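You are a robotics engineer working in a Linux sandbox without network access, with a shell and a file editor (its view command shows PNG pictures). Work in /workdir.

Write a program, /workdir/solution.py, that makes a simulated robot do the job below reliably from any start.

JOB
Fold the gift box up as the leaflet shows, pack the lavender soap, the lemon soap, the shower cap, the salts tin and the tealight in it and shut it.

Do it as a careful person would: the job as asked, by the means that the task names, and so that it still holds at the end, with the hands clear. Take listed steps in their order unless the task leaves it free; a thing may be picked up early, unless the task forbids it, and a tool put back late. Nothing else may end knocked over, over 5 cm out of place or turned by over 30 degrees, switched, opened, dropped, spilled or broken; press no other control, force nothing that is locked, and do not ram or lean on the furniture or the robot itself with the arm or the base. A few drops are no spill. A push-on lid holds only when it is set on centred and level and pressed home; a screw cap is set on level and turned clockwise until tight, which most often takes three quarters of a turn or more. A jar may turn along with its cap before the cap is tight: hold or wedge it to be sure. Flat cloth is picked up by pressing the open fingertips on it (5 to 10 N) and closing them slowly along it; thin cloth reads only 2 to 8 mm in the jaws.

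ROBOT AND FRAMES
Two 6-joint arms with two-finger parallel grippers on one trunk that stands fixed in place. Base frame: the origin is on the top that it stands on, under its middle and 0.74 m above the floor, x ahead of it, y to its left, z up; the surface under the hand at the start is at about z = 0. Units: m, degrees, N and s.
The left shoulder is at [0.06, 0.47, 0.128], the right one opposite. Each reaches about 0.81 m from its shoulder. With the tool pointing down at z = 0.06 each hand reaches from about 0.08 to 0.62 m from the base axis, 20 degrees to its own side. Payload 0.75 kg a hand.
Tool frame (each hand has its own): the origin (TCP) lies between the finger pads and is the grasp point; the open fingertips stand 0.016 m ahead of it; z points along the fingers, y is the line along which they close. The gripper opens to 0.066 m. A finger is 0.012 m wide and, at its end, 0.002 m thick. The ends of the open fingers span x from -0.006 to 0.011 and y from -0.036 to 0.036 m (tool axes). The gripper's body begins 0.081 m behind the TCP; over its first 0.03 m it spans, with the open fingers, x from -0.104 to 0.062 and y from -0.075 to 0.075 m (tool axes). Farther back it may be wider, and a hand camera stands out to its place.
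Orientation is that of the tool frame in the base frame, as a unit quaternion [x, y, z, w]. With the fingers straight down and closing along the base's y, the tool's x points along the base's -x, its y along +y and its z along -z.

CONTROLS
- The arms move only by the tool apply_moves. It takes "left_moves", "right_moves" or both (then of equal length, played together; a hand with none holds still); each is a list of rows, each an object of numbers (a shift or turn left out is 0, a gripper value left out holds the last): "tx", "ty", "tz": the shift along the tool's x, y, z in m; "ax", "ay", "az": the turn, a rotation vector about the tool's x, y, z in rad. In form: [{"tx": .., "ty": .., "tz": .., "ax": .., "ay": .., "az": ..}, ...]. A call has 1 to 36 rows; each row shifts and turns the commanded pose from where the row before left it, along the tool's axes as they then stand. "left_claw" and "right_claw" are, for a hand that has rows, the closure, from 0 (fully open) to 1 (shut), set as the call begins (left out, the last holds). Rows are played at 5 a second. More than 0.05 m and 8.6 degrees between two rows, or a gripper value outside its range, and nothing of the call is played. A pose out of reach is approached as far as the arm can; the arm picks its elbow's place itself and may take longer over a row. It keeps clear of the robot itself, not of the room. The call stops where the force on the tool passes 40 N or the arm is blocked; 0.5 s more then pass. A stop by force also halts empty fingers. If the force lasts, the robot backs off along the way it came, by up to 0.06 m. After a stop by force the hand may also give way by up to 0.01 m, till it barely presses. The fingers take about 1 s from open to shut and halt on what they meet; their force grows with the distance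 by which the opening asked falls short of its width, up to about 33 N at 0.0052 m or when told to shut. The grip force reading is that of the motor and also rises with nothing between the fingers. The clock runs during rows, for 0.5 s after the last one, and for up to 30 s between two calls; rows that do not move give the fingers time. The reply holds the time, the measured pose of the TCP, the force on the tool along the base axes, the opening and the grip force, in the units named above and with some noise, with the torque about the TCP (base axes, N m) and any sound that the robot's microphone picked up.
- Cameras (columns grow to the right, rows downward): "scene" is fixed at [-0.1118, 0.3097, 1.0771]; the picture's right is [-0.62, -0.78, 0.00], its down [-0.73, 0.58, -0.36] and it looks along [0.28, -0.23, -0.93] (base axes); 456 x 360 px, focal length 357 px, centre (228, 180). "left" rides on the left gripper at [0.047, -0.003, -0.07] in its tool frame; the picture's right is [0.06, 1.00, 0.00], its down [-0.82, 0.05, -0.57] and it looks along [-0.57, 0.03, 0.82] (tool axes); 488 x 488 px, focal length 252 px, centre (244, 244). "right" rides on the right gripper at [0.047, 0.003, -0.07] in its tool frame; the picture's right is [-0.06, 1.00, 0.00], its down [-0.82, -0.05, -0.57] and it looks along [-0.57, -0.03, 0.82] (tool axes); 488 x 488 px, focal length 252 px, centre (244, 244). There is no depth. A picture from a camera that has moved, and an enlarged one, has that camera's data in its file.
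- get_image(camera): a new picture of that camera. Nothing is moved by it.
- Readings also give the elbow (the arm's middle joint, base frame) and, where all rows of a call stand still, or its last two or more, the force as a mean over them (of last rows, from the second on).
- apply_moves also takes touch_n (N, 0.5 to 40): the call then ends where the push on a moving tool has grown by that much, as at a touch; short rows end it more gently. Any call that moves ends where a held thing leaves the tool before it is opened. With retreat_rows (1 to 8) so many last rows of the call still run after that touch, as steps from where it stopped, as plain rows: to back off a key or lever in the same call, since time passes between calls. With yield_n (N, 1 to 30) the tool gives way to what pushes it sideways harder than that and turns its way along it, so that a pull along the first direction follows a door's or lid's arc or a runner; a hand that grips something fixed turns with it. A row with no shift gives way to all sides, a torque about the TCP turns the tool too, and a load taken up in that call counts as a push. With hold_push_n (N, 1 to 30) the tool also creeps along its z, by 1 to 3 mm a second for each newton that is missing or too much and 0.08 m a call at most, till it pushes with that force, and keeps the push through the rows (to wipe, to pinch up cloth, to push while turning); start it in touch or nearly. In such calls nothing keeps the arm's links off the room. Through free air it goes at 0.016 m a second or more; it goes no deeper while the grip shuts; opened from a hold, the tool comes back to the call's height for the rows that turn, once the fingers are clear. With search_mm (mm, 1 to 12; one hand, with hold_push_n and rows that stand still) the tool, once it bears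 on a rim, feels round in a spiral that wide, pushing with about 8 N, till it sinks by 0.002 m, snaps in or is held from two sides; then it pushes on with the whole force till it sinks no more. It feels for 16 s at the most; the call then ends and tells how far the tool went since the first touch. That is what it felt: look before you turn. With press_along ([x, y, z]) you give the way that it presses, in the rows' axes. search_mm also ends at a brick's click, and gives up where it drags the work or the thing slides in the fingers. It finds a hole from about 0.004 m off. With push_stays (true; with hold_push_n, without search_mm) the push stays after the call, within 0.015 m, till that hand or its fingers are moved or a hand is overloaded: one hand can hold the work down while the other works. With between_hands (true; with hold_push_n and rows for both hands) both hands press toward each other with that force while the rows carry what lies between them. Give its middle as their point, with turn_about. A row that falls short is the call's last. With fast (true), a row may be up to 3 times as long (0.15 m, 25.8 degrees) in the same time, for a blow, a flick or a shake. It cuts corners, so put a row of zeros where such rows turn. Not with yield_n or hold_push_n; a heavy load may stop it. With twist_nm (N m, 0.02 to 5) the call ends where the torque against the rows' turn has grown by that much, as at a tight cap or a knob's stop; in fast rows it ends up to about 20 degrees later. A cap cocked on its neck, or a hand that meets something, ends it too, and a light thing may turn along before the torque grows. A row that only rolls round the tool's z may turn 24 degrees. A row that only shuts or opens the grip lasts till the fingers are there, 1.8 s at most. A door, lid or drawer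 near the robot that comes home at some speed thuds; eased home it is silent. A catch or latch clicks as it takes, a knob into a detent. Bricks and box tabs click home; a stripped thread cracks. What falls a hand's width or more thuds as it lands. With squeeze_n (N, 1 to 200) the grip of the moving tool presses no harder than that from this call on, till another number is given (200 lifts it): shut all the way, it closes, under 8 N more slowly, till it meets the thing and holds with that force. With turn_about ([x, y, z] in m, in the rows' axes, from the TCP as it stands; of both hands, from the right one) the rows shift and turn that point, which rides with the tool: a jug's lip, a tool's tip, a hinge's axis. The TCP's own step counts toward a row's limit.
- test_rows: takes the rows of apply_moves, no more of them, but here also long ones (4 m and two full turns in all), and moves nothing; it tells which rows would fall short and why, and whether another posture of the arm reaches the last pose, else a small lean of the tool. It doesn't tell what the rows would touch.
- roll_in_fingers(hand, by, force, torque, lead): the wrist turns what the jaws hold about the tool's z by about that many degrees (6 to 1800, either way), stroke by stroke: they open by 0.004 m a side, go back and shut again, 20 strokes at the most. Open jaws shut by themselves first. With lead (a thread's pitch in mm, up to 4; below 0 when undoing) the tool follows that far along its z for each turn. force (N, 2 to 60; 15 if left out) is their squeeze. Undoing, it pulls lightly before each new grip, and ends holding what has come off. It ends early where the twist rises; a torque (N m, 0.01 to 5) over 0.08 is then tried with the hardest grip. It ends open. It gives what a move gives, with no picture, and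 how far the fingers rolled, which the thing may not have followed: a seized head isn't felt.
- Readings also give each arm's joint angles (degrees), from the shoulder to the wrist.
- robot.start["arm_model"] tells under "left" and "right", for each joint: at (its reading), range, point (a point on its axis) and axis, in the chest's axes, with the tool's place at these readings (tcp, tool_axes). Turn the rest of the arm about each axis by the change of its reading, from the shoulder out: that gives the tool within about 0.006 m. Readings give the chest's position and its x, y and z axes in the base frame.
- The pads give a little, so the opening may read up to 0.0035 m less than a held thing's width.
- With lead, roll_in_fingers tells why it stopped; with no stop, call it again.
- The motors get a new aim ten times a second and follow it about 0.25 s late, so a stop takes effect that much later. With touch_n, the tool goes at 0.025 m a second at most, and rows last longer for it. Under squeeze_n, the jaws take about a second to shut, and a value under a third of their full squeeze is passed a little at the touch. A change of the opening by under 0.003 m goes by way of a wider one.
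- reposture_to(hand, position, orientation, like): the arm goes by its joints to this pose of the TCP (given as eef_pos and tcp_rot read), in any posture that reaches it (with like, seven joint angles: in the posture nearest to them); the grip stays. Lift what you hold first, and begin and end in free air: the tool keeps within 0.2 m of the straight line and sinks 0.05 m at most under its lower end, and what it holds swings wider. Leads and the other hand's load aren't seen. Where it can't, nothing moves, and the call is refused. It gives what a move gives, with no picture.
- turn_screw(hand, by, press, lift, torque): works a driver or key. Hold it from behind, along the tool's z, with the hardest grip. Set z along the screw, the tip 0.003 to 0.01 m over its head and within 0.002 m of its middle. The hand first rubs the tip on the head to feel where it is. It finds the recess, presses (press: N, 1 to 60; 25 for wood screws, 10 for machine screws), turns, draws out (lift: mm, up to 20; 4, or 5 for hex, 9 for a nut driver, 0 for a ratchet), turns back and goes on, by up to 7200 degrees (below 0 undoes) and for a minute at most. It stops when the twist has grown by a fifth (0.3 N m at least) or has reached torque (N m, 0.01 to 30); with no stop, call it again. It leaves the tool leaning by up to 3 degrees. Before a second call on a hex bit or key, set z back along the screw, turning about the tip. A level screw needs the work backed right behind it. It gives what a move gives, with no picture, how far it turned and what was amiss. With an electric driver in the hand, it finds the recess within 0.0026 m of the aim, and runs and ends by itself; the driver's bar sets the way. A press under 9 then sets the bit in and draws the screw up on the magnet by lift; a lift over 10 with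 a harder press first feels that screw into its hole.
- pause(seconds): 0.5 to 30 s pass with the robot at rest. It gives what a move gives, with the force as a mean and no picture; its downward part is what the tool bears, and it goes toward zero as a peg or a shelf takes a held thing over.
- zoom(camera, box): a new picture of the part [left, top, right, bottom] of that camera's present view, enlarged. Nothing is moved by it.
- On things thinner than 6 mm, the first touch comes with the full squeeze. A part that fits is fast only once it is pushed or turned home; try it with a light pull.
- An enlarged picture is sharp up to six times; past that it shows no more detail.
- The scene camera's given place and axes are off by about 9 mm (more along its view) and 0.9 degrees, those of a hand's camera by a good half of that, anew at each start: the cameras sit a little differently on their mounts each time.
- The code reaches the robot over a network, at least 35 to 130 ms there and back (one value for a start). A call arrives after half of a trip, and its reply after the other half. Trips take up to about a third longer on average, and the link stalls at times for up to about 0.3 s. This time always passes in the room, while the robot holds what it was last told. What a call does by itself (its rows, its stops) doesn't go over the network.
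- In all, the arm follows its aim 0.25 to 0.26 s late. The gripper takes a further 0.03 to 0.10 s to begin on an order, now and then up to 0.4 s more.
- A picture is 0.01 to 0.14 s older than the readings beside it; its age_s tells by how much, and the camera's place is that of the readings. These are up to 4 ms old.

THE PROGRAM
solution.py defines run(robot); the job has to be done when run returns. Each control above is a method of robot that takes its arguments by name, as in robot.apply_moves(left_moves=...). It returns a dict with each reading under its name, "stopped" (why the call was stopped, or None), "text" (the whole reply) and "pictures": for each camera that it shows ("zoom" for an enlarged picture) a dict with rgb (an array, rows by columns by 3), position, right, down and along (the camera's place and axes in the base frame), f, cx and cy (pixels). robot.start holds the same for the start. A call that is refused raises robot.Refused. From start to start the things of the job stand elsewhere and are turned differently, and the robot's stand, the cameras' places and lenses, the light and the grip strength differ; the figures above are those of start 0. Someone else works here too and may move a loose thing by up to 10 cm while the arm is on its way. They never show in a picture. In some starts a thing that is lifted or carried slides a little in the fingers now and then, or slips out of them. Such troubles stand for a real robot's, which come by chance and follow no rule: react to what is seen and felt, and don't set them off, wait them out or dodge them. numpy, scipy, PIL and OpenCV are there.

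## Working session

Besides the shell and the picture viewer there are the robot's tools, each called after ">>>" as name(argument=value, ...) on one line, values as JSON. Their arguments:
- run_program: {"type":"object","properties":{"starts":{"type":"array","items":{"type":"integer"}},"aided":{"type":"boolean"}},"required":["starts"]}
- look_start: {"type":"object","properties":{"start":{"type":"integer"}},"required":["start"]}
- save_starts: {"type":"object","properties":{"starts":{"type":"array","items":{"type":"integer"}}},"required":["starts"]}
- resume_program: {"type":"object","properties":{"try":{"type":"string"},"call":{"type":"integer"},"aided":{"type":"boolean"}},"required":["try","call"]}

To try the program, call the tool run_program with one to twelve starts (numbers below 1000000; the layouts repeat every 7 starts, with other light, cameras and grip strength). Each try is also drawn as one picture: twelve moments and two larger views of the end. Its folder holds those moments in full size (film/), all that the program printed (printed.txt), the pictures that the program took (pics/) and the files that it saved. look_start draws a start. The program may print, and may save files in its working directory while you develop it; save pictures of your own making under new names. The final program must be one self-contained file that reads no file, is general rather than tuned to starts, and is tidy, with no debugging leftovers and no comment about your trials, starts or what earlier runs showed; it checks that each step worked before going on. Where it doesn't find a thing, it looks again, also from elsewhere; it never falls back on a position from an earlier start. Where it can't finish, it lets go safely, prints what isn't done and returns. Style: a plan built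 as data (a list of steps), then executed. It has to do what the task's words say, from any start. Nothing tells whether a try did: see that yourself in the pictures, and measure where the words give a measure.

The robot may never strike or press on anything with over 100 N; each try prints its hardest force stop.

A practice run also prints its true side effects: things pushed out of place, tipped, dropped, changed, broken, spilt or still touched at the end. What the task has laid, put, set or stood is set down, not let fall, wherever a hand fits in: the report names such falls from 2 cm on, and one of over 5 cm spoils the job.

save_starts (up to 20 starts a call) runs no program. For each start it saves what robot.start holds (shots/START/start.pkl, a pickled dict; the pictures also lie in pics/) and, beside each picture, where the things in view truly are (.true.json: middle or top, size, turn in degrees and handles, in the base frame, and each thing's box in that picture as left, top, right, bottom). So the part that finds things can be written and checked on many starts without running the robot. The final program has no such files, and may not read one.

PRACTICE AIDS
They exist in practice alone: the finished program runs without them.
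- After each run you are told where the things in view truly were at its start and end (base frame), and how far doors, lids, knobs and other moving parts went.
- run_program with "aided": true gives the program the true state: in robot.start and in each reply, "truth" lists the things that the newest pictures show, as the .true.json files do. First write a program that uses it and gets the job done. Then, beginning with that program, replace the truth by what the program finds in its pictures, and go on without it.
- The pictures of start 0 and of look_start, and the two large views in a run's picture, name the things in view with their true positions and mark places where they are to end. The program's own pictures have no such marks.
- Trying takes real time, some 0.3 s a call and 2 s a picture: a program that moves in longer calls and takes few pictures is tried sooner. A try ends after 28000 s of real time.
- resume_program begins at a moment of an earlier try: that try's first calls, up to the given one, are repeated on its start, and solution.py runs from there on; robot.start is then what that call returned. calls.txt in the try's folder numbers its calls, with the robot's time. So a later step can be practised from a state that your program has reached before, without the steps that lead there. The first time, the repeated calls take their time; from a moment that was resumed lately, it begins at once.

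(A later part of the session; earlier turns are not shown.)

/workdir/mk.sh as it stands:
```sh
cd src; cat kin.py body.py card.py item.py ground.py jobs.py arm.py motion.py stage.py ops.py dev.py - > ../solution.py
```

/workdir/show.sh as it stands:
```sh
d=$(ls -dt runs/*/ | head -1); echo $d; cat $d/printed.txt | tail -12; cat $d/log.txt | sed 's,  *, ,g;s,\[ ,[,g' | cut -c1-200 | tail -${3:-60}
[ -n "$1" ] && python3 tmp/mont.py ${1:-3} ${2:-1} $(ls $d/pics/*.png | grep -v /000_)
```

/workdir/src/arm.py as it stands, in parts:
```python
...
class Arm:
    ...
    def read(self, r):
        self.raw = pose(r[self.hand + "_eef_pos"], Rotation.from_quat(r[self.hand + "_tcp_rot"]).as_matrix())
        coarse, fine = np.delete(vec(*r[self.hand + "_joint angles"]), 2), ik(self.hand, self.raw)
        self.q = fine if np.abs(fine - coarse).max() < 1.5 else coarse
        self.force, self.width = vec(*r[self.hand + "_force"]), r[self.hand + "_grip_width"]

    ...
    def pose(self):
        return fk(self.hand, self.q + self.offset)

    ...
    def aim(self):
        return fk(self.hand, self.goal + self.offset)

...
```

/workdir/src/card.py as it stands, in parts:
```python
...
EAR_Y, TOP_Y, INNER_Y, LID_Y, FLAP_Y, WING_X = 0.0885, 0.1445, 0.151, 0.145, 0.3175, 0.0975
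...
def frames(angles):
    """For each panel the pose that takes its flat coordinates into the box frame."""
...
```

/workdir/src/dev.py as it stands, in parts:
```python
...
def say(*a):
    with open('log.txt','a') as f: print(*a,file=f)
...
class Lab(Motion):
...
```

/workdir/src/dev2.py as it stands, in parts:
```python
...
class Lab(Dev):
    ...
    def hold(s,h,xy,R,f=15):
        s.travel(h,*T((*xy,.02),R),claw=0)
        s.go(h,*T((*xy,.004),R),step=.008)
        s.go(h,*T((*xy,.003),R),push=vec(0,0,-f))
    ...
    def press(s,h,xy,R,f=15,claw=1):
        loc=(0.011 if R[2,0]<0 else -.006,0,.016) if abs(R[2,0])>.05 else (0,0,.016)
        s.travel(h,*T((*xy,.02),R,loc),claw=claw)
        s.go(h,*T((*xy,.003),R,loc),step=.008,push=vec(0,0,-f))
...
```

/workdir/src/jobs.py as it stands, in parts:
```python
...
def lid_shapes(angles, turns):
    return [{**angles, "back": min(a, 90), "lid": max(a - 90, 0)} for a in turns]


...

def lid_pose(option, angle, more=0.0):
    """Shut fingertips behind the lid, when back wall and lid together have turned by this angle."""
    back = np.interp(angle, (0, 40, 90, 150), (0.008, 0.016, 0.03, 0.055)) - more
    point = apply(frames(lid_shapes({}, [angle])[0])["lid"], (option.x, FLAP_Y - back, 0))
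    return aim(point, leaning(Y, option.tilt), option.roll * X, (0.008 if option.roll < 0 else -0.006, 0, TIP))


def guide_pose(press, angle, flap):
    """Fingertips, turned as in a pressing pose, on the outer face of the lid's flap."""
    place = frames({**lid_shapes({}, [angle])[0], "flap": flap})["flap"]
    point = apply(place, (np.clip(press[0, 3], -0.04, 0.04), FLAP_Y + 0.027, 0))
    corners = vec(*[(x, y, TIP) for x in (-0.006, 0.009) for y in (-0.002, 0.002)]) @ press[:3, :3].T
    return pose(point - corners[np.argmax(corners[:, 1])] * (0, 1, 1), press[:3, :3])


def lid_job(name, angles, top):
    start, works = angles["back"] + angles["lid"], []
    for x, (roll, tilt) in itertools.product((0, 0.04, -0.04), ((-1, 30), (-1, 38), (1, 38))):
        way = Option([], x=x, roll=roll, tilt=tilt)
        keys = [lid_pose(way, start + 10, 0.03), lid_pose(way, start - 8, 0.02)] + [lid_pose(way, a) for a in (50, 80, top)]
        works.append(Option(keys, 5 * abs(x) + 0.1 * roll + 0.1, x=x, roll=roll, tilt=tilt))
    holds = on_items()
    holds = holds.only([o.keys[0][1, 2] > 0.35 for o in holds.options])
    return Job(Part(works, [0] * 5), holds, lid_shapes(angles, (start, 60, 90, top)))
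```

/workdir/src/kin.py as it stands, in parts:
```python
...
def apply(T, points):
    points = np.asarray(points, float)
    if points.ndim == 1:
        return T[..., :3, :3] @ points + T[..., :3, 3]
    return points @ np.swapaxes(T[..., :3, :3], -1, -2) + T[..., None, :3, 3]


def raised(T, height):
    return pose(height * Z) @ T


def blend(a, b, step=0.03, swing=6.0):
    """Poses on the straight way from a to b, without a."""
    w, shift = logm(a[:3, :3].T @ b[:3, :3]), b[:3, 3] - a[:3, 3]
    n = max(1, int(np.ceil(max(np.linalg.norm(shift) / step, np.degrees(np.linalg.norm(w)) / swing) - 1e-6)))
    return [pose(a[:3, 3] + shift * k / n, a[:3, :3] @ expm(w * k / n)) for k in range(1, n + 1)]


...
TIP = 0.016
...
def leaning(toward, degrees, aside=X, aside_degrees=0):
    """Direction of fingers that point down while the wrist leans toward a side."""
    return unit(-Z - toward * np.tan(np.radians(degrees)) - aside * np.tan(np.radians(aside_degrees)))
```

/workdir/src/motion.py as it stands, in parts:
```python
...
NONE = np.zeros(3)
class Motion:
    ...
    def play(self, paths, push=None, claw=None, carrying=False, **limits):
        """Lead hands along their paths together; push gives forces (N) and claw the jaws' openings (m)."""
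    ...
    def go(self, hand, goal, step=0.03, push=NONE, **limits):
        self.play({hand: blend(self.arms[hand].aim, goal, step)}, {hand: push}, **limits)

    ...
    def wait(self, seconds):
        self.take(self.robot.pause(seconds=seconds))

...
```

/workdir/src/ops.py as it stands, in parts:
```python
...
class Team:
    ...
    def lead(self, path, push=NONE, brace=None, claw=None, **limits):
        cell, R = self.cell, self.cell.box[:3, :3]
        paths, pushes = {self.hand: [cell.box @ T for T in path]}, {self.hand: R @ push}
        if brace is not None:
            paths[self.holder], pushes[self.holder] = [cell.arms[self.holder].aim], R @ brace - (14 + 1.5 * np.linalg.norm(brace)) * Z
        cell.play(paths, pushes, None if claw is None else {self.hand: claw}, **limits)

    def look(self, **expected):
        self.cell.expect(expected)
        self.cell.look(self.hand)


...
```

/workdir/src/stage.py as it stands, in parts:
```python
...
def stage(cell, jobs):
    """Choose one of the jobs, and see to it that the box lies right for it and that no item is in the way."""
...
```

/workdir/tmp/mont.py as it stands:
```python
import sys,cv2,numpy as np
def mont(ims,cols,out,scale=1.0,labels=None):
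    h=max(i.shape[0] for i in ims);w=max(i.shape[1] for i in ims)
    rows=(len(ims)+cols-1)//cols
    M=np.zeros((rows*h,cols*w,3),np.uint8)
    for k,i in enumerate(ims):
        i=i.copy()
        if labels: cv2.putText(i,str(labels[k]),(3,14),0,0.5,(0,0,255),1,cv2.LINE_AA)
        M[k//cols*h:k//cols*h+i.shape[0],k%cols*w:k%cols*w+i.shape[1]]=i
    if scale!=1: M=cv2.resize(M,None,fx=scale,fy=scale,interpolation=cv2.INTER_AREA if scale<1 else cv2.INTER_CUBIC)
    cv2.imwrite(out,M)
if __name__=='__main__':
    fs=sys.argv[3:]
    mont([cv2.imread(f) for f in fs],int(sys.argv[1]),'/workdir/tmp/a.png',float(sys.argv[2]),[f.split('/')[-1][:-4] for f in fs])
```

```bash
cd /workdir; cat src/ops.py src/dev.py tmp/e.py; cat tmp/x1.py
```

```text
# ---------------------------------------------------------------- folding
class Team:
    """One hand works on the card while the other pins it; poses and forces are given in the box frame."""

    def __init__(self, cell, hand, work, hold):
        self.cell, self.hand, self.holder, self.work, self.hold = cell, hand, OTHER[hand], work, hold

    def engage(self, width):
        cell, box = self.cell, self.cell.box
        cell.bring({self.hand: (box @ raised(self.work.keys[0], 0.035), width),
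                    self.holder: (box @ raised(self.hold.keys[0], 0.035), 0)})
        cell.confirm(self.hand, box)
        for force in (3, 12):
            cell.go(self.holder, cell.box @ self.hold.keys[0], 0.012, -force * Z)

    def lead(self, path, push=NONE, brace=None, claw=None, **limits):
        cell, R = self.cell, self.cell.box[:3, :3]
        paths, pushes = {self.hand: [cell.box @ T for T in path]}, {self.hand: R @ push}
        if brace is not None:
            paths[self.holder], pushes[self.holder] = [cell.arms[self.holder].aim], R @ brace - (14 + 1.5 * np.linalg.norm(brace)) * Z
        cell.play(paths, pushes, None if claw is None else {self.hand: claw}, **limits)

    def look(self, **expected):
        self.cell.expect(expected)
        self.cell.look(self.hand)


def meet_edge(team, lever, force, down=5):
    """Slide the outer fingertip along the table up to a flap's cut edge."""
    team.lead([lever.rim(0, 0.011, 0.012), lever.rim(0, 0.01, 0.004), lever.rim(0, 0.008)], -4 * Z)
    team.cell.touched(team.hand, lever.rim(0, 0.008))
    team.lead([lever.rim(0, more) for more in (0.005, 0.002, 0)], -(force + 1) * lever.out - down * Z, 4 * lever.out)
    team.lead([lever.rim(0)], -force * lever.out - 2 * Z)


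def nudge(team, lever, force):
    """Lift a flat flap a little by friction on its cut edge; its crease then keeps it just off the table."""
    arm = team.cell.arms[team.hand]
    meet_edge(team, lever, force)
    low = arm.pose[2, 3]
    for height in (0.003, 0.004, 0.005, 0.0065):
        team.lead([lever.rim(0, 0, height)], -force * lever.out)
        if arm.pose[2, 3] - low > 0.002:
            break
    team.lead([lever.rim(0, 0, height)], -0.4 * force * lever.out)
    team.lead([lever.rim(0, more, height) for more in (0.004, 0.011)])


def scuff(team, lever, hinges):
    """Open a flat flap so far that a fingertip fits under it."""
    cell = team.cell
    for force in (7, 8, 6, 9, 7):
        if sum(cell.angles[name] for name in hinges) > 7:
            return
        nudge(team, lever, force)
        meet_edge(team, lever, 10)
        team.lead([lever.rim(a, tilt=12) for a in (5, 12, 20, 30) + (40,) * 5], -10 * lever.out)
        team.lead([lever.rim(40, 0.012, tilt=12), lever.rim(25, 0.014)], brace=NONE)
        team.look(**{name: (15 / len(hinges), 10) for name in hinges})
    raise Trouble("the flap does not come up")


def bite(team, lever):
    """Get the outer fingertip under a flap that stands a little open."""
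    team.lead([lever.rim(0, more, height) for more, height in ((0.011, 0.008), (0.007, 0.002), (0.002, 0.001), (-0.004, 0.001))],
              -3 * lever.out, NONE, OPEN)


def fold_flap(team, name, top, dwell):
    """Fold a flap over far enough that it springs back to upright."""
    lever = team.work.lever
    scuff(team, lever, [name])
    bite(team, lever)
    team.lead([lever.face(a, OPEN) for a in (13, 26, 39, 52, 65)], -3 * lever.out)
    team.lead([lever.face(65, width) for width in np.linspace(OPEN, NARROW, 4)[1:]], -2 * lever.out, claw=NARROW)
    team.lead([lever.face(a) for a in np.linspace(65, top, 9)[1:]], -2 * lever.out)
    team.look(**{name: (top - 8, 10)})
    team.cell.wait(dwell)
    team.lead([lever.face(a) for a in np.linspace(top, 80, 6)[1:]] + [lever.finger(0.022, 0.075, 12, NARROW)])
    team.look(**{name: (0.6 * top - 5, 10)})


def tuck_ear(team, name, top, dwell):
    """Take an ear by its upper edge and turn it in far enough that it springs back to square."""
    cell, roll = team.cell, team.work.roll
    start = max(cell.angles[name], -15)

    def swing(a, b):
        return [ear_pose(name, angle, roll) for angle in np.linspace(a, b, int(abs(b - a) / 8) + 2)[1:]]
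    grip = ear_pose(name, start, roll, cell.angles["side" + name[-1]])
    team.lead([raised(grip, height) for height in (0.035, 0.024, 0.012, 0)])
    cell.jaws(team.hand, 0, squeeze_n=200)
    team.lead(swing(start, top))
    cell.wait(dwell)
    team.lead(swing(top, 88))
    cell.jaws(team.hand, NARROW)
    team.lead([raised(ear_pose(name, 88, roll), height) for height in (0.02, 0.04)])
    team.look(**{name: (85, 12)})


def crease_back(team, name, top):
    """Lift the lid by a wing, so that it is the back wall's crease that bends, and let it down again."""
    cell, side, roll = team.cell, team.work.side, team.work.roll
    team.lead([raised(wing_pose(side, 0, roll), height) for height in (0.035, 0.024, 0.012, 0)])
    cell.jaws(team.hand, 0, squeeze_n=20)
    team.lead([wing_pose(side, a, roll) for a in np.linspace(3, top, 10)], brace=NONE)
    cell.wait(3)
    team.lead([wing_pose(side, a, roll) for a in np.linspace(top, 25, 6)[1:]])
    cell.jaws(team.hand, NARROW)
    team.lead([pose(vec(0, -0.2, 1) * height) @ wing_pose(side, 25, roll) for height in (0.02, 0.04, 0.06)])
    team.look(back=(18, 10))


import pickle, time
np.set_printoptions(precision=4,suppress=True,linewidth=160)
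def say(*a):
    with open('log.txt','a') as f: print(*a,file=f)
class Counter:
    def __init__(s,robot,n=0): s.r=robot; s.n=n; s.start=robot.start; s.Refused=robot.Refused
    def __getattr__(s,k):
        def f(**kw):
            out=getattr(s.r,k)(**kw); s.n+=1; return out
        return f
exec(open('/workdir/tmp/layouts.py').read())
class Lab(Motion):
    def __init__(s,robot,state=None):
        Motion.__init__(s,Counter(robot))
        s.arms['left'].offset=vec(0.33,-0.48,0.42,0.29,-1.07,2.6); s.arms['right'].offset=vec(-0.45,0.23,-0.41,0.45,0.57,1.77)
        s.ground=true_ground(4); s.items={a[0]:Item(*a) for a in ITEMS}
        for t in json.load(open('/workdir/shots/4/pics/000_scene.true.json'))['things']: s.put(t)
        if state:
            d=pickle.load(open('/workdir/runs/%s/st%d.pkl'%state,'rb')); s.robot.n=state[1]
            for h in SIGN: d['arms'][h].pop('aim',0); s.arms[h].__dict__.update(d['arms'][h])
            s.box=d['box']; s.angles.update(d['angles'])
            for k,v in d['items'].items():
                if v.ndim==2: s.items[k].pose=v
                else: s.items[k].pose[:2,3]=v[:2]
    def put(s,t):
        if t['name'] in s.items: i=s.items[t['name']]; i.pose=raised(flat(*t['centre'][:2],t['yaw']),t['centre'][2]-i.size[2]/2)
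    def save(s):
        pickle.dump(dict(arms={h:a.__dict__ for h,a in s.arms.items()},box=s.box,angles=s.angles,items={k:v.pose for k,v in s.items.items()}),open('st%d.pkl'%s.robot.n,'wb'))
    def play(s,paths,*a,**k):
        try: Motion.play(s,paths,*a,**k)
        finally:
            for h in paths:
                A=s.arms[h]; T=A.pose; B=s.box[:3,:3].T
                say(s.robot.n,h[0],'t%.0f'%s.reply['t'],'err',np.round(B@(T-paths[h][-1])[:3,3]*1000,1),'F',np.round(B@A.force),'w',round(A.width*1000,1),s.reply['stopped'] or '',[l for l in s.reply['text'].split(chr(10)) if 'click' in l or 'sound' in l or 'hear' in l] or '')
                if np.linalg.norm((T-paths[h][-1])[:3,3])>.02: say('TEXT',[l for l in s.reply['text'].split(chr(10)) if 'reach' in l],np.round(A.q))
            s.save()
    def expect(s,e): pass
    def touched(s,*a): pass
    def slid(s,box):
        for i in s.items.values():
            if s.holds(i): i.pose=box@np.linalg.inv(s.box)@i.pose
        s.box=box; say('  * slide to',box[:2,3],round(yaw_of(box),1))
    def confirm(s,hand,box): s.look(hand)
    def spot(s,hand,item):
        s.look(hand); say('  * item',item.name,item.pose[:3,3],round(yaw_of(item.pose)),'in box',apply(np.linalg.inv(s.box),item.pose[:3,3]))
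    def grasp_seen(s,hand,item,grasp): s.look(hand); say('  * held',item.name,(np.linalg.inv(item.pose)@s.arms[hand].pose)[:3,3]); return grasp
    def look(s,cam='scene'):
        r=s.robot.get_image(camera=cam)
        for x in r['truth']: s.put(x)
        t={x['name'][9:]:x for x in r['truth'] if x['name'].startswith('gift box')}
        if '' in t:
            ys=[t['']['yaw']]
            for k,o in (('front wall',180),('back wall',0),('right side',-90),('left side',90),('lid',0)):
                if k in t: ys.append((angle_of(t[k]['axis'][1],t[k]['axis'][0])-o+180)%360-180)
            s.box=flat(*t['']['centre'][:2],np.mean([y for y in ys if abs(y-ys[0])<1.2]))
        seen={}
        for k,x in t.items():
            if 'now' in x:
                k=k.replace('lid ','').replace('wall top','top').replace(' wall','')
                k=k[6:]+'+' if k.startswith('right') else k[5:]+'-' if k.startswith('left') else k
                if abs(x['now']-s.angles.get(k,0))>.35: seen[k]=x['now']
                s.angles[k]=x['now']
        say('  *',s.robot.n,cam,s.box[:2,3],round(yaw_of(s.box),1),t['']['tilt'] if '' in t else None,seen)
        s.save()
import json
def run(robot):
    c=Lab(robot,('064_start4',479)); c.look('left'); team=Team(c,'left',None,None); R=(np.linalg.inv(c.box)@c.arms['left'].aim); roll=np.sign(R[1,1])
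    def P(u,z): return aim(vec(0,FLAP_Y+u,z),leaning(Y,20),roll*Y)
    team.lead(blend(R,P(.055,.08))+[P(.055,.05),P(.055,.02),P(.05,.008)])
    team.lead([P(.032*cos(b)+.004*sin(b),.032*sin(b)+.002) for b in np.linspace(20,98,9)]); team.look(); c.wait(3)
    team.lead([P(.03,.04),P(.03,.08)]); team.look()
    _,team=stage(c,{'back':back_job('back',c.angles,60)}); crease_back(team,'back',60)
    _,team=stage(c,{'lid':lid_job('lid',c.angles,105)}); w=team.work; a=c.angles['back']+c.angles['lid']; H=team.holder; press=team.hold.keys[0]
    say('  *',w.x,w.roll,w.tilt,press[:3].T)
    team.lead([lid_pose(w,a+10,.03),lid_pose(w,a,.028),lid_pose(w,a-8,.022),lid_pose(w,a-7,.01),lid_pose(w,a-6)],brace=NONE); team.look()
    for A in (np.linspace(a,60,7),np.linspace(60,105,7)[1:]):
        team.lead([lid_pose(w,a) for a in A]); c.look()
    away=pose((0,-.07,.012))@guide_pose(press,155,50)
    c.play({H:[c.box@T for T in blend(press,pose((0,-.025,.055))@press,.02)+blend(pose((0,-.025,.055))@press,away)]})
    team.lead([lid_pose(w,a) for a in np.linspace(105,155,8)[1:]]); c.look(H)
    c.play({H:[c.box@T for T in blend(away,guide_pose(press,155,45),.02)+[guide_pose(press,155,f) for f in (60,72,84,94,104)]]}); c.look(H)
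    c.play({H:[c.box@guide_pose(press,a,104) for a in (158,161,164,167)],team.hand:[c.box@lid_pose(w,a) for a in (158,161,164,167)]}); c.look(H)
    team.lead([lid_pose(w,170)]); c.look(H)
    c.go(H,c.box@away)
    team.lead([lid_pose(w,a) for a in (174,178,182)],-5*Z); c.look(H); c.wait(8)
    team.lead([raised(lid_pose(w,182),h) for h in (.003,.01,.03,.06,.09)]); c.look(H); c.wait(10); c.look('left'); c.look()
def lift(c,hand,L,tilt=5,top=40,dwell=0):
    H=c.arms[OTHER[hand]]; B=c.box; out=B[:3,:3]@L.out; r=L.length
    c.play({hand:blend(c.arms[hand].aim,B@L.at(0,r+.01,tilt,.004),.01)+[B@L.at(0,r+.009,tilt)]},{hand:-3*Z})
    c.play({hand:blend(c.arms[hand].aim,B@L.at(0,r,tilt),.004),H.hand:[H.aim]},{hand:-10*out-3*Z,H.hand:5*out-12*Z})
    c.play({hand:[B@L.at(a,r,tilt) for a in list(np.linspace(0,top,5)[1:])+[top]*dwell]},{hand:-8*out})
    c.locate(hand)
def backoff(c,hand,L,tilt=5,top=40):
    H=c.arms[OTHER[hand]]; B=c.box; r=L.length
    c.play({hand:[B@L.at(top,r+.012,tilt),B@L.at(top/2,r+.012,tilt)],H.hand:[H.aim]},{H.hand:-12*Z})
def raise_flap(c,name,variants=None):
    say('=====',name)
    hand,work=engage(c,variants or flap_variants(name)); L=work.lever
    for k in range(4):
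        lift(c,hand,L)
        if c.angles[name]+(c.angles['top'] if name=='inner' else 0)>30: return hand,L
        backoff(c,hand,L)
    raise Trouble('no lift')
def fold(c,name,top,dwell):
    hand,L=raise_flap(c,name); B=c.box; out=B[:3,:3]@L.out; r=L.length; H=c.arms[OTHER[hand]]
    path=[B@L.at(a,np.interp(a,[40,90],[r,r-.012]),np.interp(a,[40,90],[5,10]),.0015) for a in np.linspace(40,top,10)[1:]]
    c.play({hand:path,H.hand:[H.aim]},{hand:2*(out*-sin(top)+Z*cos(top)),H.hand:-12*Z})
    c.locate(hand); c.wait(dwell)
    c.play({hand:[B@L.at(a,r-.012,10,.0015) for a in np.linspace(top,80,5)[1:]]+[B@L.at(75,r+.025,10)]})
    c.locate(hand)
def ear_pose(s,t,e,roll,r=.046,z=.037,side=86):
    d=vec(-s*sin(e),t*cos(e),0)
    p=vec(s*(HX+z/np.tan(np.radians(side))),t*EAR_Y,z)+r*d
    return aim(p,-Z,roll*np.cross(Z,d),(.002,0,TIP))
def ear_variants(s,t):
    works=[Option([ear_pose(s,t,e,roll) for e in (0,40,80,120,165)],.03,roll=roll) for roll in (1,-1)]
    spots=[(-s*.07,-t*.06),(-s*.07,t*.06),(-s*.07,0),(0,-t*.07),(-s*.04,-t*.03)]
    holds=press_options(spots,np.arange(len(spots))*.1)
    return [(h,works,holds) for h in SIGN]
def ear(c,s,t,dwell=4,top=165):
    say('===== ear',s,t)
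    hand,w=engage(c,ear_variants(s,t)); B=c.box
    c.go(hand,B@ear_pose(s,t,0,w.roll,side=82),.01)
    c.play({hand:[c.arms[hand].aim]*3},None,{hand:0},squeeze_n=200)
    c.play({hand:[B@ear_pose(s,t,e,w.roll) for e in np.linspace(0,80,11)[1:]]})
    c.locate(hand)
    c.play({hand:[B@ear_pose(s,t,e,w.roll) for e in np.linspace(80,top,int((top-80)/8)+2)[1:]]})
    c.locate(hand); c.wait(dwell)
    c.play({hand:[B@ear_pose(s,t,e,w.roll) for e in np.linspace(top,90,int((top-90)/8)+2)[1:]]})
    c.play({hand:[c.arms[hand].aim]*3+blend(c.arms[hand].aim,raised(c.arms[hand].aim,.04))},None,{hand:.025})
    c.locate(hand)

def reach(c,variants):
    if c.pair(variants,c.box,c.loose()) is None:
        cand=sorted([(dx,dy) for dx in np.arange(-.04,.061,.02) for dy in np.arange(-.14,.15,.02)],key=lambda d:np.hypot(*d))
        for d in cand:
            B=pose((*d,0))@c.box
            if c.pair(variants,B,c.loose()) is not None:
                say('shove',d)
                for a in c.arms.values():
                    if a.push.any(): release(c,a.hand)
                    c.travel(a.hand,rest_pose(a.hand))
                shove(c,pose((*(np.array(d)*1.2),0))@c.box); c.locate(); return

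def front_variants():
    out=[]
    for x in (0,-.022,.022):
        works=[]
        for roll in (1,-1):
            L=Lever((x,-INNER_Y),-Y,.0515,roll); F=Lever((x,-HY),-Y,0,roll)
            works.append(Option([L.at(0,.0635,5),F.hand_at(.05,.045,8),F.hand_at(0,.042,8),F.hand_at(.13,.045,25,.035),F.hand_at(0,.025,0,.02)],OPEN,lever=L))
        holds=press_options([(x,y) for y in (.03,.06,.08,.11)],[0,0,0,.3])
        out+=[(h,works,holds) for h in SIGN]
    return out

def scuff(c,name,variants):
    say('=====',name)
    hand,work=engage(c,variants); L=work.lever
    for k in range(4):
        lift(c,hand,L,dwell=5); backoff(c,hand,L); c.locate(hand)
        if c.angles[name]+(c.angles['top'] if name=='inner' else 0)>5: return hand,L
    raise Trouble('no lift')


def mid(F,u,z,t=0): return F.hand_at(u,z,t,0)
def front_up(c):
    hand,L=scuff(c,'inner',front_variants()); B=c.box; H=c.arms[OTHER[hand]]; out=B[:3,:3]@L.out
    F=Lever((L.crease[0],-HY),L.out,0,L.roll)
    c.play({hand:[B@F.hand_at(u,z,5) for u,z in ((.122,.008),(.119,.002),(.114,.001),(.11,.001))],H.hand:[H.aim]},{hand:-3*out,H.hand:-12*Z})
    c.play({hand:[B@F.hand_at(u,z,5) for u,z in ((.107,.014),(.099,.028),(.091,.038),(.085,.042))]},{hand:-3*out})
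    c.locate(hand)
    c.play({hand:[B@mid(F,.055,.03),B@mid(F,.058,.017)]})
    c.play({hand:[c.arms[hand].aim]*5},None,{hand:0},squeeze_n=200); c.locate(hand)
    c.play({hand:[B@mid(F,u,z,t) for u,z,t in ((.055,.019,-5),(.051,.02,-10),(.047,.02,-15),(.046,.02,-20))],H.hand:[H.aim]},{hand:-12*out,H.hand:6*out-12*Z}); c.locate(hand)
    c.wait(2); c.locate(hand)
    c.play({hand:[B@mid(F,.054*cos(a)-.007*sin(a),.02+.053*sin(a),-20+a/4) for a in (0,12,24,36,48)],H.hand:[H.aim]},{H.hand:-12*Z}); c.locate(hand)
    c.play({hand:[c.arms[hand].aim]*3+[B@F.hand_at(.064,z,5) for z in (.04,.025,.012)]},None,{hand:OPEN}); c.locate(hand)
    return hand,F
def front_roll(c,hand,F):
    B=c.box; H=c.arms[OTHER[hand]]; out=B[:3,:3]@F.out
    c.play({hand:[B@F.hand_at(u,z,8) for u,z in ((.052,.013),(.045,.022),(.035,.032),(.024,.039),(.013,.042),(.006,.042))]})
    c.locate(hand)
    c.play({hand:[B@F.hand_at(.006,.042,t) for t in (15,22,29,35,40)]})
    c.locate(hand)
    for w in (.055,.045,.038):
        c.play({hand:[B@F.hand_at(.006,.042,40,w)]},None,{hand:w})
    c.locate(hand)
    for t,z,w in ((25,.040,.034),(14,.036,.031),(6,.031,.026),(0,.027,.02),(0,.024,.014)):
        c.play({hand:blend(c.arms[hand].aim,B@F.hand_at(.004,z,t,w))},None,{hand:w})
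        c.locate(hand)
    c.play({hand:[B@F.hand_at(.0015,.02,0,.0095)]*4},None,{hand:0})
    c.locate(hand)
    c.play({hand:[c.arms[hand].aim]*3+blend(c.arms[hand].aim,raised(c.arms[hand].aim,.06))},None,{hand:.03})
    c.locate(hand)
def side(c,name,top,dwell):
    hand,L=scuff(c,name,flap_variants(name)); B=c.box; out=B[:3,:3]@L.out; r=L.length; H=c.arms[OTHER[hand]]
    c.play({hand:[B@L.at(0,r+.011,5,.008),B@L.at(0,r+.008,5,.002),B@L.at(0,r+.004,5,.001),B@L.at(0,r,5,.001)],H.hand:[H.aim]},{hand:-3*out,H.hand:-12*Z})
    path=[B@L.at(a,np.interp(a,[0,40,90],[r,r-.005,r-.012]),np.interp(a,[40,90],[5,10]),.001) for a in np.linspace(0,top,13)[1:]]
    c.play({hand:path},{hand:-2*out})
    c.locate(hand); c.wait(dwell)
    c.play({hand:[B@L.at(a,r-.012,10,.0015) for a in np.linspace(top,80,5)[1:]]+[B@L.at(75,r+.025,10)]})
    c.locate(hand)
def fork(F,ua,z,w,t=0): return F.hand_at(ua+w,z,t,w)
def roll2(c,hand,F,look=True):
    B=c.box; H=c.arms[OTHER[hand]]; out=B[:3,:3]@F.out; A=c.arms[hand]
    def go(pts,w):
        c.play({hand:[B@fork(F,u,z,w) for u,z in pts]},None,{hand:w})
        if look: c.locate(hand)
    c.play({hand:blend(A.aim,B@fork(F,.02,.095,.052))+[B@fork(F,u,z,.052) for u,z in ((.05,.095),(.078,.09),(.078,.062))]},None,{hand:.052})
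    go([(.055,.058),(.04,.06),(.025,.066),(.01,.069)],.052)
    go([(-.005,.069),(-.02,.066)],.052)
    go([(-.03,.062),(-.038,.056)],.052)
    go([(-.039,.05),(-.038,.044)],.052)
    go([(-.037,.041)],.041)
    go([(-.034,.035),(-.03,.03)],.034)
    go([(-.024,.025)],.027)
    go([(-.017,.0216)],.02)
    go([(-.011,.02)],.013)
    c.play({hand:[B@F.hand_at(.0015,.02,0,.0095)]*4},None,{hand:0})
    c.locate(hand)
    c.play({hand:[c.arms[hand].aim]*3+blend(c.arms[hand].aim,raised(c.arms[hand].aim,.06))},None,{hand:.03})
    c.locate(hand)
def roll3(c,hand,F,look=True):
    B=c.box; H=c.arms[OTHER[hand]]; out=B[:3,:3]@F.out; A=c.arms[hand]
    def go(pts,w):
        c.play({hand:[B@F.hand_at(u,z,t,w) for u,z,t in pts]},None,{hand:w})
        if look: c.locate(hand)
    go([(.04,.09,5),(.066,.08,5),(.066,.05,5),(.064,.025,5),(.062,.01,5),(.052,.011,8),(.045,.02,12),(.035,.029,18),(.024,.036,24),(.013,.04,28)],OPEN)
    go([(.007,.041,30),(.002,.041,30)],OPEN)
    go([(.002,.041,30)],.046)
    go([(.002,.041,24),(.002,.041,18)],.044)
    go([(.002,.041,12),(.002,.041,5)],.042)
    go([(.002,.036,0)],.038)
    go([(.002,.03,0)],.032)
    go([(.002,.025,0)],.025)
    go([(.002,.022,0)],.017)
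    go([(.0015,.02,0)]*4,0)
    c.play({hand:[c.arms[hand].aim]*3+blend(c.arms[hand].aim,raised(c.arms[hand].aim,.06))},None,{hand:.03})
    c.locate(hand)
def roll4(c,hand,F,look=True):
    B=c.box; H=c.arms[OTHER[hand]]; out=B[:3,:3]@F.out; A=c.arms[hand]
    def go(pts,w):
        c.play({hand:[B@F.hand_at(u,z,t,w) for u,z,t in pts]},None,{hand:w})
        if look: c.locate(hand)
    go([(.04,.09,10),(.058,.08,15),(.058,.06,20),(.056,.04,24),(.05,.028,28),(.035,.03,30),(.024,.036,30),(.013,.04,30)],OPEN)
    go([(.007,.041,32),(.002,.041,32)],OPEN)
    go([(.002,.041,32)],.04)
    go([(.002,.041,24),(.002,.041,18)],.04)
    go([(.002,.041,12),(.002,.041,5)],.038)
    go([(.002,.036,0)],.034)
    go([(.002,.03,0)],.029)
    go([(.002,.025,0)],.023)
    go([(.002,.022,0)],.016)
    go([(.0015,.02,0)]*4,0)
    go([(.0015,.02,0)]*3,.025)
    c.play({hand:blend(c.arms[hand].aim,raised(c.arms[hand].aim,.06))})
    c.locate(hand)
def roll5(c,hand,F,look=True):
    B=c.box; H=c.arms[OTHER[hand]]; out=B[:3,:3]@F.out; A=c.arms[hand]
    def go(pts,w,**k):
        c.play({hand:[B@F.hand_at(u,z,t,w) for u,z,t in pts]},None,{hand:w},**k)
        if look: c.locate(hand)
    go([(.052,.013,8),(.045,.022,8),(.035,.032,8),(.024,.039,8),(.013,.042,8),(.004,.042,8),(0,.042,8)]+[(0,.042,8)]*8,OPEN)
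    go([(.02,.042,8),(.045,.045,8),(.055,.075,8),(.055,.11,12),(.08,.10,20),(.09,.07,26),(.085,.058,26)],OPEN)
    go([(.07,.052,26),(.055,.049,26),(.04,.046,26)],.045)
    go([(.03,.043,26),(.02,.041,26),(.01,.041,26),(.002,.041,26)],.045)
    go([(.002,.041,20),(.002,.041,12),(.002,.041,5)],.04)
    go([(.002,.034,0)],.035)
    go([(.002,.026,0),(.002,.018,0),(.002,.008,0)],.03)
    go([(.002,.008,0)],.018)
    go([(-.002,.008,0)]*4,0,squeeze_n=200)
    for k in range(4):
        go([(-.002,.008,t) for t in (4,8,4,0,-4,-8,-4,0)*2],0)
        if 'click' in c.reply['text']: break
    go([(.008,.01,0)]*3,.025)
    c.play({hand:blend(c.arms[hand].aim,raised(c.arms[hand].aim,.07))})
    c.locate(hand)
def flap(c,name,top,dwell):
    hand,L=scuff(c,name,flap_variants(name)); B=c.box; out=B[:3,:3]@L.out; r=L.length; H=c.arms[OTHER[hand]]
    c.play({hand:[B@L.at(0,r+.011,5,.008),B@L.at(0,r+.008,5,.002),B@L.at(0,r+.004,5,.001),B@L.at(0,r,5,.001)],H.hand:[H.aim]},{hand:-3*out,H.hand:-12*Z})
    def at(a): return B@L.at(a,np.interp(a,[0,40,90],[r,r-.005,r-.012]),np.interp(a,[40,90,130,160],[5,10,6,1]),.001)
    c.play({hand:[at(a) for a in np.linspace(0,top,15)[1:]]},{hand:-2*out})
    c.locate(hand); c.wait(dwell)
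    c.play({hand:[at(a) for a in np.linspace(top,85,6)[1:]]+[B@L.at(80,r+.025,10)]})
    c.locate(hand)
def ear_variants(s,t):
    works=[Option([ear_pose(s,t,e,roll) for e in (0,40,80,120,165)],.03,roll=roll) for roll in (1,-1)]
    spots=[(-s*.07,-t*.06),(-s*.07,t*.06),(-s*.07,0),(0,-t*.06),(-s*.04,-t*.03),(-s*.04,.12)]
    holds=press_options(spots,np.arange(len(spots))*.1)
    return [(h,works,holds) for h in SIGN]
def reach(c,variants):
    if c.pair(variants,c.box,c.loose()) is None:
        cand=sorted([(dx,dy) for dx in np.arange(-.04,.061,.02) for dy in np.arange(-.14,.15,.02)],key=lambda d:np.hypot(*d))
        for d in cand:
            B=pose((*d,0))@c.box; B2=pose((*(np.array(d)*1.2),0))@c.box
            if c.pair(variants,B,c.loose()) is not None and c.pair(variants,B2,c.loose()) is not None:
                say('shove',d)
                for a in c.arms.values():
                    if a.push.any(): release(c,a.hand)
                    c.travel(a.hand,rest_pose(a.hand))
                shove(c,pose((*(np.array(d)*1.1),0))@c.box); c.locate(); return
```

```bash
cd /workdir; ls runs/065_start4/*.pkl | tr '\n' ' '; cat runs/065_start4/log.txt | sed 's,  *, ,g;s,\[ ,[,g' | cut -c1-170 | sed -n 14,40p; cat tmp/fake.py; cat tmp/layouts.py
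```

```text
runs/065_start4/st480.pkl runs/065_start4/st481.pkl runs/065_start4/st482.pkl runs/065_start4/st483.pkl runs/065_start4/st485.pkl runs/065_start4/st486.pkl runs/065_start4/st487.pkl runs/065_start4/st488.pkl runs/065_start4/st489.pkl runs/065_start4/st490.pkl runs/065_start4/st491.pkl runs/065_start4/st492.pkl runs/065_start4/st493.pkl runs/065_start4/st494.pkl runs/065_start4/st495.pkl runs/065_start4/st497.pkl runs/065_start4/st498.pkl runs/065_start4/st499.pkl runs/065_start4/st500.pkl runs/065_start4/st501.pkl runs/065_start4/st502.pkl runs/065_start4/st503.pkl runs/065_start4/st504.pkl runs/065_start4/st505.pkl runs/065_start4/st506.pkl runs/065_start4/st507.pkl runs/065_start4/st508.pkl runs/065_start4/st509.pkl runs/065_start4/st510.pkl runs/065_start4/st511.pkl runs/065_start4/st512.pkl runs/065_start4/st513.pkl runs/065_start4/st514.pkl runs/065_start4/st515.pkl runs/065_start4/st516.pkl runs/065_start4/st517.pkl runs/065_start4/st518.pkl runs/065_start4/st519.pkl runs/065_start4/st520.pkl runs/065_start4/st521.pkl runs/065_start4/st522.pkl runs/065_start4/st523.pkl runs/065_start4/st524.pkl runs/065_start4/st526.pkl runs/065_start4/st527.pkl runs/065_start4/st529.pkl runs/065_start4/st530.pkl 494 l t931 err [-0.4 0.4 0.4] F [-1. 1. 0.] w 2.0 
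495 l t934 err [3. 3.2 0.6] F [-3. 8. -7.] w 2.0 
495 r t934 err [0.6 -0.8 -0.5] F [-1. -1. 17.] w 0.2 
497 l t940 err [-0.5 -1.5 0. ] F [3. -5. 3.] w 2.0 
498 l t942 err [1.2 -0.9 1.3] F [-1. 1. -1.] w 26.0 
499 l t944 err [2.5 1.1 -0.6] F [-1. 2. -1.] w 26.0 
 * 500 left [0.207 -0.039] -6.3 0 {'wing+': 89.6, 'lid': -1.0, 'back': 20.2}
501 r t946 err [-0.3 -0.2 -0.1] F [-1. -1. -2.] w 0.2 
502 l t952 err [2. 4.7 -2.9] F [1. -1. 0.] w 0.0 
503 r t957 err [1.2 -1.1 -2. ] F [-0. 1. -2.] w 0.2 
 * 504 left [0.207 -0.039] -6.3 0 {}
505 r t959 err [2.6 -0.9 -0.6] F [-1. -2. 10.] w 0.2 
506 r t960 err [2.6 -1. -0.6] F [0. 1. 11.] w 0.2 
 * 0 -1 30 [[-0.5862 -0.5862 -0.5592]
 [-0.7071 0.7071 -0. ]
 [0.3954 0.3954 -0.829 ]
 [-0.0563 -0.0363 0.0393]]
507 l t962 err [-0.1 -0.6 1.2] F [1. 1. 2.] w 0.0 
507 r t962 err [2.3 -1.2 -0.7] F [1. -1. 14.] w 0.2 
 * 508 left [0.207 -0.039] -6.3 0 {'flap': 104.7, 'lid': -3.7, 'back': 2.9}
509 l t966 err [1.4 3. 1.8] F [-1. 2. -1.] w 0.0 
 * 510 scene [0.207 -0.039] -6.3 0 {'back': 5.4, 'flap': 61.9}
511 l t968 err [1. 0.4 6.3] F [-1. 2. -1.] w 0.0 
 * 512 scene [0.206 -0.039] -6.3 0 {}
513 r t972 err [0.1 -0.6 -3.2] F [-1. 1. -1.] w 0.2 
514 l t975 err [-2.6 -0.8 8.1] F [1. 1. 0.] w 0.0 
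 * 515 right [0.206 -0.039] -6.3 0 {}
# kinematic stand-in for the robot, to catch coding errors before a real run
import os; os.environ['OPENBLAS_NUM_THREADS']='1'
import pickle,sys,os,time,json,numpy as np
src=open('/workdir/solution.py').read(); G={}; exec(compile(src,'solution.py','exec'),G); globals().update({k:v for k,v in G.items() if not k.startswith('__')})
class Fake:
    class Refused(Exception): pass
    def __init__(s,n):
        s.start=pickle.load(open(f'/workdir/shots/{n}/start.pkl','rb')); s.t=0
        s.start['truth']=json.load(open(f'/workdir/shots/{n}/pics/000_scene.true.json'))['things']
        s.T={h:pose(s.start[h+'_eef_pos'],Rotation.from_quat(s.start[h+'_tcp_rot']).as_matrix()) for h in SIGN}; s.w={h:.066 for h in SIGN}
    def reply(s):
        r=dict(t=s.t,stopped=None,text='',truth=s.start['truth'],pictures=s.start['pictures'])
        for h,T in s.T.items():
            r.update({h+'_eef_pos':T[:3,3],h+'_tcp_rot':Rotation.from_matrix(T[:3,:3]).as_quat(),h+'_joint angles':np.insert(ik(h,T),2,0),h+'_force':[0,0,0],h+'_grip_width':s.w[h]})
        return r
    def apply_moves(s,**k):
        for h in SIGN:
            rows=k.get(h+'_moves',[]); assert len(rows)<=36
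            for r in rows:
                v=[r.get(x,0) for x in ROW]; assert np.linalg.norm(v[:3])<=.05 and np.linalg.norm(v[3:])<=.15
                s.T[h]=s.T[h]@pose(v[:3],expm(v[3:]))
            if rows: n=len(rows)
            if h+'_claw' in k: assert rows; s.w[h]=.044 if k.get('squeeze_n')==16 else .066*(1-k[h+'_claw'])
        s.t+=n*.2+.6; return s.reply()
    def pause(s,seconds): s.t+=seconds; return s.reply()
    def get_image(s,camera): r=s.reply(); r["truth"]=[]; return r
os.makedirs('/tmp/fake',exist_ok=True); os.chdir('/tmp/fake'); os.system('rm -f log.txt')
_play=Motion.play
def _p(s,paths,*a,**k):
    f=s.robot.r
    for h in SIGN: f.T[h]=s.arms[h].command
    return _play(s,paths,*a,**k)
Motion.play=_p
def _exp(s,e):
    for k,v in e.items(): s.angles[k]=v[0]
G['Lab'].expect=_exp
t=time.time(); f=Fake(int(sys.argv[1]) if len(sys.argv)>1 else 4); G['run'](f); print('ok sim',round(f.t),'cpu',round(time.time()-t,1))
# approximate true grounds, real frame
LAY={0:dict(box=(.054,.174,177),tab=(-.11,.65,-.55,.75),leaf=(.428,.255,1),cup=(.32,-.11)),
     2:dict(box=(.076,.246,147),tab=(-.11,.65,-.55,.75),leaf=(.457,.246,-2),cup=(.32,-.11)),
     5:dict(box=(.124,.208,151),tab=(-.11,.65,-.55,.75),leaf=(.462,.185,8),cup=(.32,-.11)),
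     1:dict(box=(.151,-.222,4),tab=(-.44,.35,-.7,.6),leaf=(-.215,-.17,-14),cup=(-.03,.10)),
     3:dict(box=(.202,-.157,-30),tab=(-.44,.40,-.7,.57),leaf=(-.2,-.11,-1),cup=(-.03,.12)),
     4:dict(box=(.229,-.203,-8),tab=(-.44,.44,-.7,.6),leaf=(-.16,-.1,0),cup=(.025,.155)),
     6:dict(box=(.168,-.202,2),tab=(-.44,.42,-.7,.6),leaf=(-.15,-.08,0),cup=(.01,.16))}
def true_ground(n):
    L=LAY[n%7]; x,y=GRID[...,0],GRID[...,1]; t=L['tab']
    table=(x>t[0])&(x<t[1])&(y>t[2])&(y<t[3])
    p=(GRID-L['leaf'][:2])@turn(2,L['leaf'][2])[:2,:2]
    blocked=(np.abs(p[...,0])<.0965)&(np.abs(p[...,1])<.21)|(np.linalg.norm(GRID-L['cup'],axis=-1)<.03)
    return Ground(table,blocked,vec(*L['box'][:2]))
```

```bash
cd /workdir; python3 - <<'EOF'
import re
s=open('src/jobs.py').read()
a=s.index('def lid_pose('); b=s.index('def guide_pose(')
s=s[:a]+'''def lid_pose(option, angle, out=0.0, up=0.0):
    """Shut fingertips behind the lid, when back wall and lid together have turned by this angle."""
    back = np.interp(angle, (0, 40, 90, 150), (0.01, 0.016, 0.03, 0.055))
    point = apply(frames(lid_shapes({}, [angle])[0])["lid"], (option.x, FLAP_Y - back, 0)) + (0, out, up)
    return aim(point, leaning(Y, option.tilt), option.roll * X, (0.008 if option.roll < 0 else -0.006, 0, TIP))


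'''+s[b:]
s=s.replace("keys = [lid_pose(way, start + 10, 0.03), lid_pose(way, start - 8, 0.02)]","keys = [lid_pose(way, start, 0.048, 0.02), lid_pose(way, start, 0.04, -0.018)]")
s=s.replace("o.keys[0][1, 2] > 0.35","o.keys[0][1, 2] > 0.5")
open('src/jobs.py','w').write(s)
EOF
cat > tmp/e.py <<'EOF'
def run(robot):
    c=Lab(robot,('065_start4',500)); c.look('left')
    _,team=stage(c,{'lid':lid_job('lid',c.angles,105)}); w=team.work; a=c.angles['back']+c.angles['lid']; H=team.holder; press=team.hold.keys[0]
    say('  *',w.x,w.roll,w.tilt,press[:3].T)
    team.lead([lid_pose(w,a,*d) for d in ((.048,.02),(.044,0),(.04,-.018),(.02,-.018),(.004,-.016),(0,-.008),(0,0))],brace=NONE); team.look()
    for A in (np.linspace(a,60,7),np.linspace(60,105,7)[1:]):
        team.lead([lid_pose(w,a) for a in A]); c.look()
    away=pose((0,-.07,.012))@guide_pose(press,155,50)
    c.play({H:[c.box@T for T in blend(press,pose((0,-.025,.055))@press,.02)+blend(pose((0,-.025,.055))@press,away)]})
    team.lead([lid_pose(w,a) for a in np.linspace(105,155,8)[1:]]); c.look(H)
    c.play({H:[c.box@T for T in blend(away,guide_pose(press,155,45),.02)+[guide_pose(press,155,f) for f in (60,72,84,94,104)]]}); c.look(H)
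    c.play({H:[c.box@guide_pose(press,a,104) for a in (158,161,164,167)],team.hand:[c.box@lid_pose(w,a) for a in (158,161,164,167)]}); c.look(H)
    team.lead([lid_pose(w,170)]); c.look(H)
    c.go(H,c.box@away)
    team.lead([lid_pose(w,a) for a in (174,178,182)],-5*Z); c.look(H); c.wait(8)
    team.lead([raised(lid_pose(w,182),h) for h in (.003,.01,.03,.06,.09)]); c.look(H); c.wait(10); c.look('left'); c.look()
EOF
sh mk.sh < tmp/e.py; python3 tmp/fake.py
```

```text
ok sim 61 cpu 3.6
```

>>> resume_program(try="065_start4", call=500, aided=true)

```text
start 4: the program ran to its end; ended at 1010 s after 31 calls; force stops 0; side effects: none; picture: runs/066_start4/film.png
truly, at the start (base frame, m): gift box middle [0.229, -0.203, 0.002], turned -8.0 degrees; lavender soap middle [0.191, 0.353, 0.01], turned 120.0 degrees; gift box inside top [0.229, -0.201, 0.003], turned -8.0 degrees; lemon soap middle [0.132, 0.243, 0.01], turned -162.0 degrees; shower cap middle [0.236, 0.468, 0.009], turned -178.0 degrees; salts tin middle [0.221, 0.24, 0.01], turned 62.0 degrees; tealight middle [0.394, 0.271, 0.009], turned 116.0 degrees; gift box right front ear middle [0.339, -0.337, 0.002], turned to -0.0 degrees (shut 90.0, open 0.0); gift box inner wall middle [0.204, -0.379, 0.002], turned to -0.0 degrees (shut 90.0, open 0.0); gift box wall top middle [0.208, -0.35, 0.002], turned to -0.0 degrees (shut 90.0, open 0.0); gift box front wall middle [0.212, -0.32, 0.002], turned to -0.0 degrees (shut 90.0, open 0.0); gift box right side middle [0.355, -0.221, 0.002], turned to 0.0 degrees (shut 90.0, open 0.0); gift box left front ear middle [0.085, -0.301, 0.002], turned to -0.0 degrees (shut 90.0, open 0.0); gift box right back ear middle [0.372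, -0.105, 0.002], turned to 0.0 degrees (shut 90.0, open 0.0)
truly, at the end (base frame, m): gift box lid middle [0.204, -0.051, 0.054], turned to 92.6 degrees (shut 90.0, open 0.0); gift box wall top middle [0.197, -0.146, 0.055], turned to 82.8 degrees (shut 90.0, open 0.0); gift box front wall middle [0.197, -0.15, 0.028], turned to 89.5 degrees (shut 90.0, open 0.0); gift box inner wall middle [0.198, -0.143, 0.029], turned to 96.3 degrees (shut 90.0, open 0.0); gift box lid flap middle [0.198, -0.138, 0.032], turned to 87.1 degrees (shut 90.0, open 0.0); gift box right lid wing middle [0.3, -0.061, 0.033], turned to 89.6 degrees (shut 90.0, open 0.0); gift box left side middle [0.102, -0.051, 0.028], turned to 89.5 degrees (shut 90.0, open 0.0); gift box right side middle [0.305, -0.065, 0.028], turned to 89.5 degrees (shut 90.0, open 0.0); gift box back wall middle [0.209, 0.034, 0.028], turned to 87.6 degrees (shut 90.0, open 0.0); gift box right back ear middle [0.281, 0.025, 0.028], turned to 89.7 degrees (shut 90.0, open 0.0); socket cup middle [0.03, 0.16, 0.018], turned 82.0 degrees; leaflet middle [-0.155, -0.089, 0.133], turned 90.0 degrees
truly, parts that move: gift box right front ear turns from 90 (shut) to 0 (open) degrees: -0 at the start, -0 to 89.6 on the way, 89.6 at the end; gift box inner wall turns from 90 (shut) to 0 (open) degrees: -0 at the start, -0 to 96.7 on the way, 96.3 at the end; gift box wall top turns from 90 (shut) to 0 (open) degrees: -0 at the start, -0 to 82.8 on the way, 82.8 at the end; gift box front wall turns from 90 (shut) to 0 (open) degrees: -0 at the start, -0 to 89.5 on the way, 89.5 at the end; gift box right side turns from 90 (shut) to 0 (open) degrees: 0 at the start, 0 to 89.5 on the way, 89.5 at the end; gift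 box left front ear turns from 90 (shut) to 0 (open) degrees: -0 at the start, -0 to 89.6 on the way, 89.6 at the end; gift box right back ear turns from 90 (shut) to 0 (open) degrees: 0 at the start, 0 to 90.3 on the way, 89.7 at the end; gift box left side turns from 90 (shut) to 0 (open) degrees: 88.8 at the start, 88.8 to 89.5 on the way, 89.5 at the end
```

```bash
cd /workdir; sh show.sh "" 1 60
```

```text
runs/066_start4/
 * 501 left [0.207 -0.038] -6.3 0 {}
502 r t948 err [0.3 -0.5 -0.8] F [0. -0. -1.] w 0.2 
503 l t954 err [-0.8 4.7 -4. ] F [2. -0. 1.] w 0.0 
504 r t959 err [0.4 0.8 -0.6] F [2. 3. -0.] w 0.2 
 * 505 left [0.207 -0.038] -6.3 0 {}
506 r t961 err [0.3 -1.2 -1.4] F [-0. -0. 6.] w 0.2 
507 r t962 err [-0.1 -1.7 -1.7] F [2. 3. 12.] w 0.2 
 * 0 -1 30 [[1. -0. -0. ]
 [-0. -0.829 -0.5592]
 [0. 0.5592 -0.829 ]
 [0.04 0.0291 0.0374]]
508 l t965 err [-0.9 1.2 0.9] F [0. -0. -2.] w 0.0 
508 r t965 err [-0.1 -1.4 -1.8] F [-0. 1. 14.] w 0.2 
 * 509 left [0.207 -0.039] -6.3 0 {'lid': -0.7, 'back': 24.1}
510 l t968 err [2.4 2.7 2.6] F [-0. 1. -0.] w 0.0 
 * 511 scene [0.207 -0.039] -6.3 0 {'lid': 7.9, 'back': 55.1}
512 l t971 err [0.8 1.2 7.4] F [0. 2. 1.] w 0.0 
 * 513 scene [0.207 -0.039] -6.3 0 {'lid': 14.2}
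514 r t974 err [0.1 0.4 -2.2] F [1. 1. -0.] w 0.2 
515 l t977 err [-2.7 -2.3 10.7] F [0. -1. 2.] w 0.0 
 * 516 right [0.205 -0.046] -5.8 0 {'lid': 59.4}
517 r t980 err [-0.6 -2.2 -4.1] F [-1. -4. -2.] w 0.2 
 * 518 right [0.205 -0.046] -5.8 0 {'flap': 97.8, 'back ear+': 90.1}
519 r t982 err [0.7 -3. -4.3] F [0. -2. -1.] w 0.2 
519 l t982 err [-1.4 -1.3 13.6] F [2. 1. 1.] w 0.0 
 * 520 right [0.204 -0.052] -4.5 0 {'lid': 71.5, 'flap': 102.9}
521 l t984 err [-1.4 -2.6 13.4] F [1. 1. 2.] w 0.0 
 * 522 right [0.203 -0.057] -4.0 0 {'lid': 75.1, 'flap': 114.1, 'back': 90.5}
523 r t986 err [-1.1 -0.2 -2.8] F [1. 2. -1.] w 0.2 
524 l t988 err [-2.8 0.6 6.3] F [-0. 2. 6.] w 0.0 
 * 525 right [0.203 -0.058] -4.0 0 {'lid': 91.7, 'flap': 88.6, 'side-': 89.5, 'side+': 89.5}
527 l t999 err [-2.2 -0.7 10.9] F [-0. 2. -2.] w 0.0 
 * 528 right [0.203 -0.058] -4.0 0 {'lid': 92.6, 'flap': 87.1, 'back': 87.6, 'back ear+': 89.7}
 * 530 left [0.203 -0.058] -4.0 0 {}
 * 531 scene [0.203 -0.058] -4.0 None {}
```

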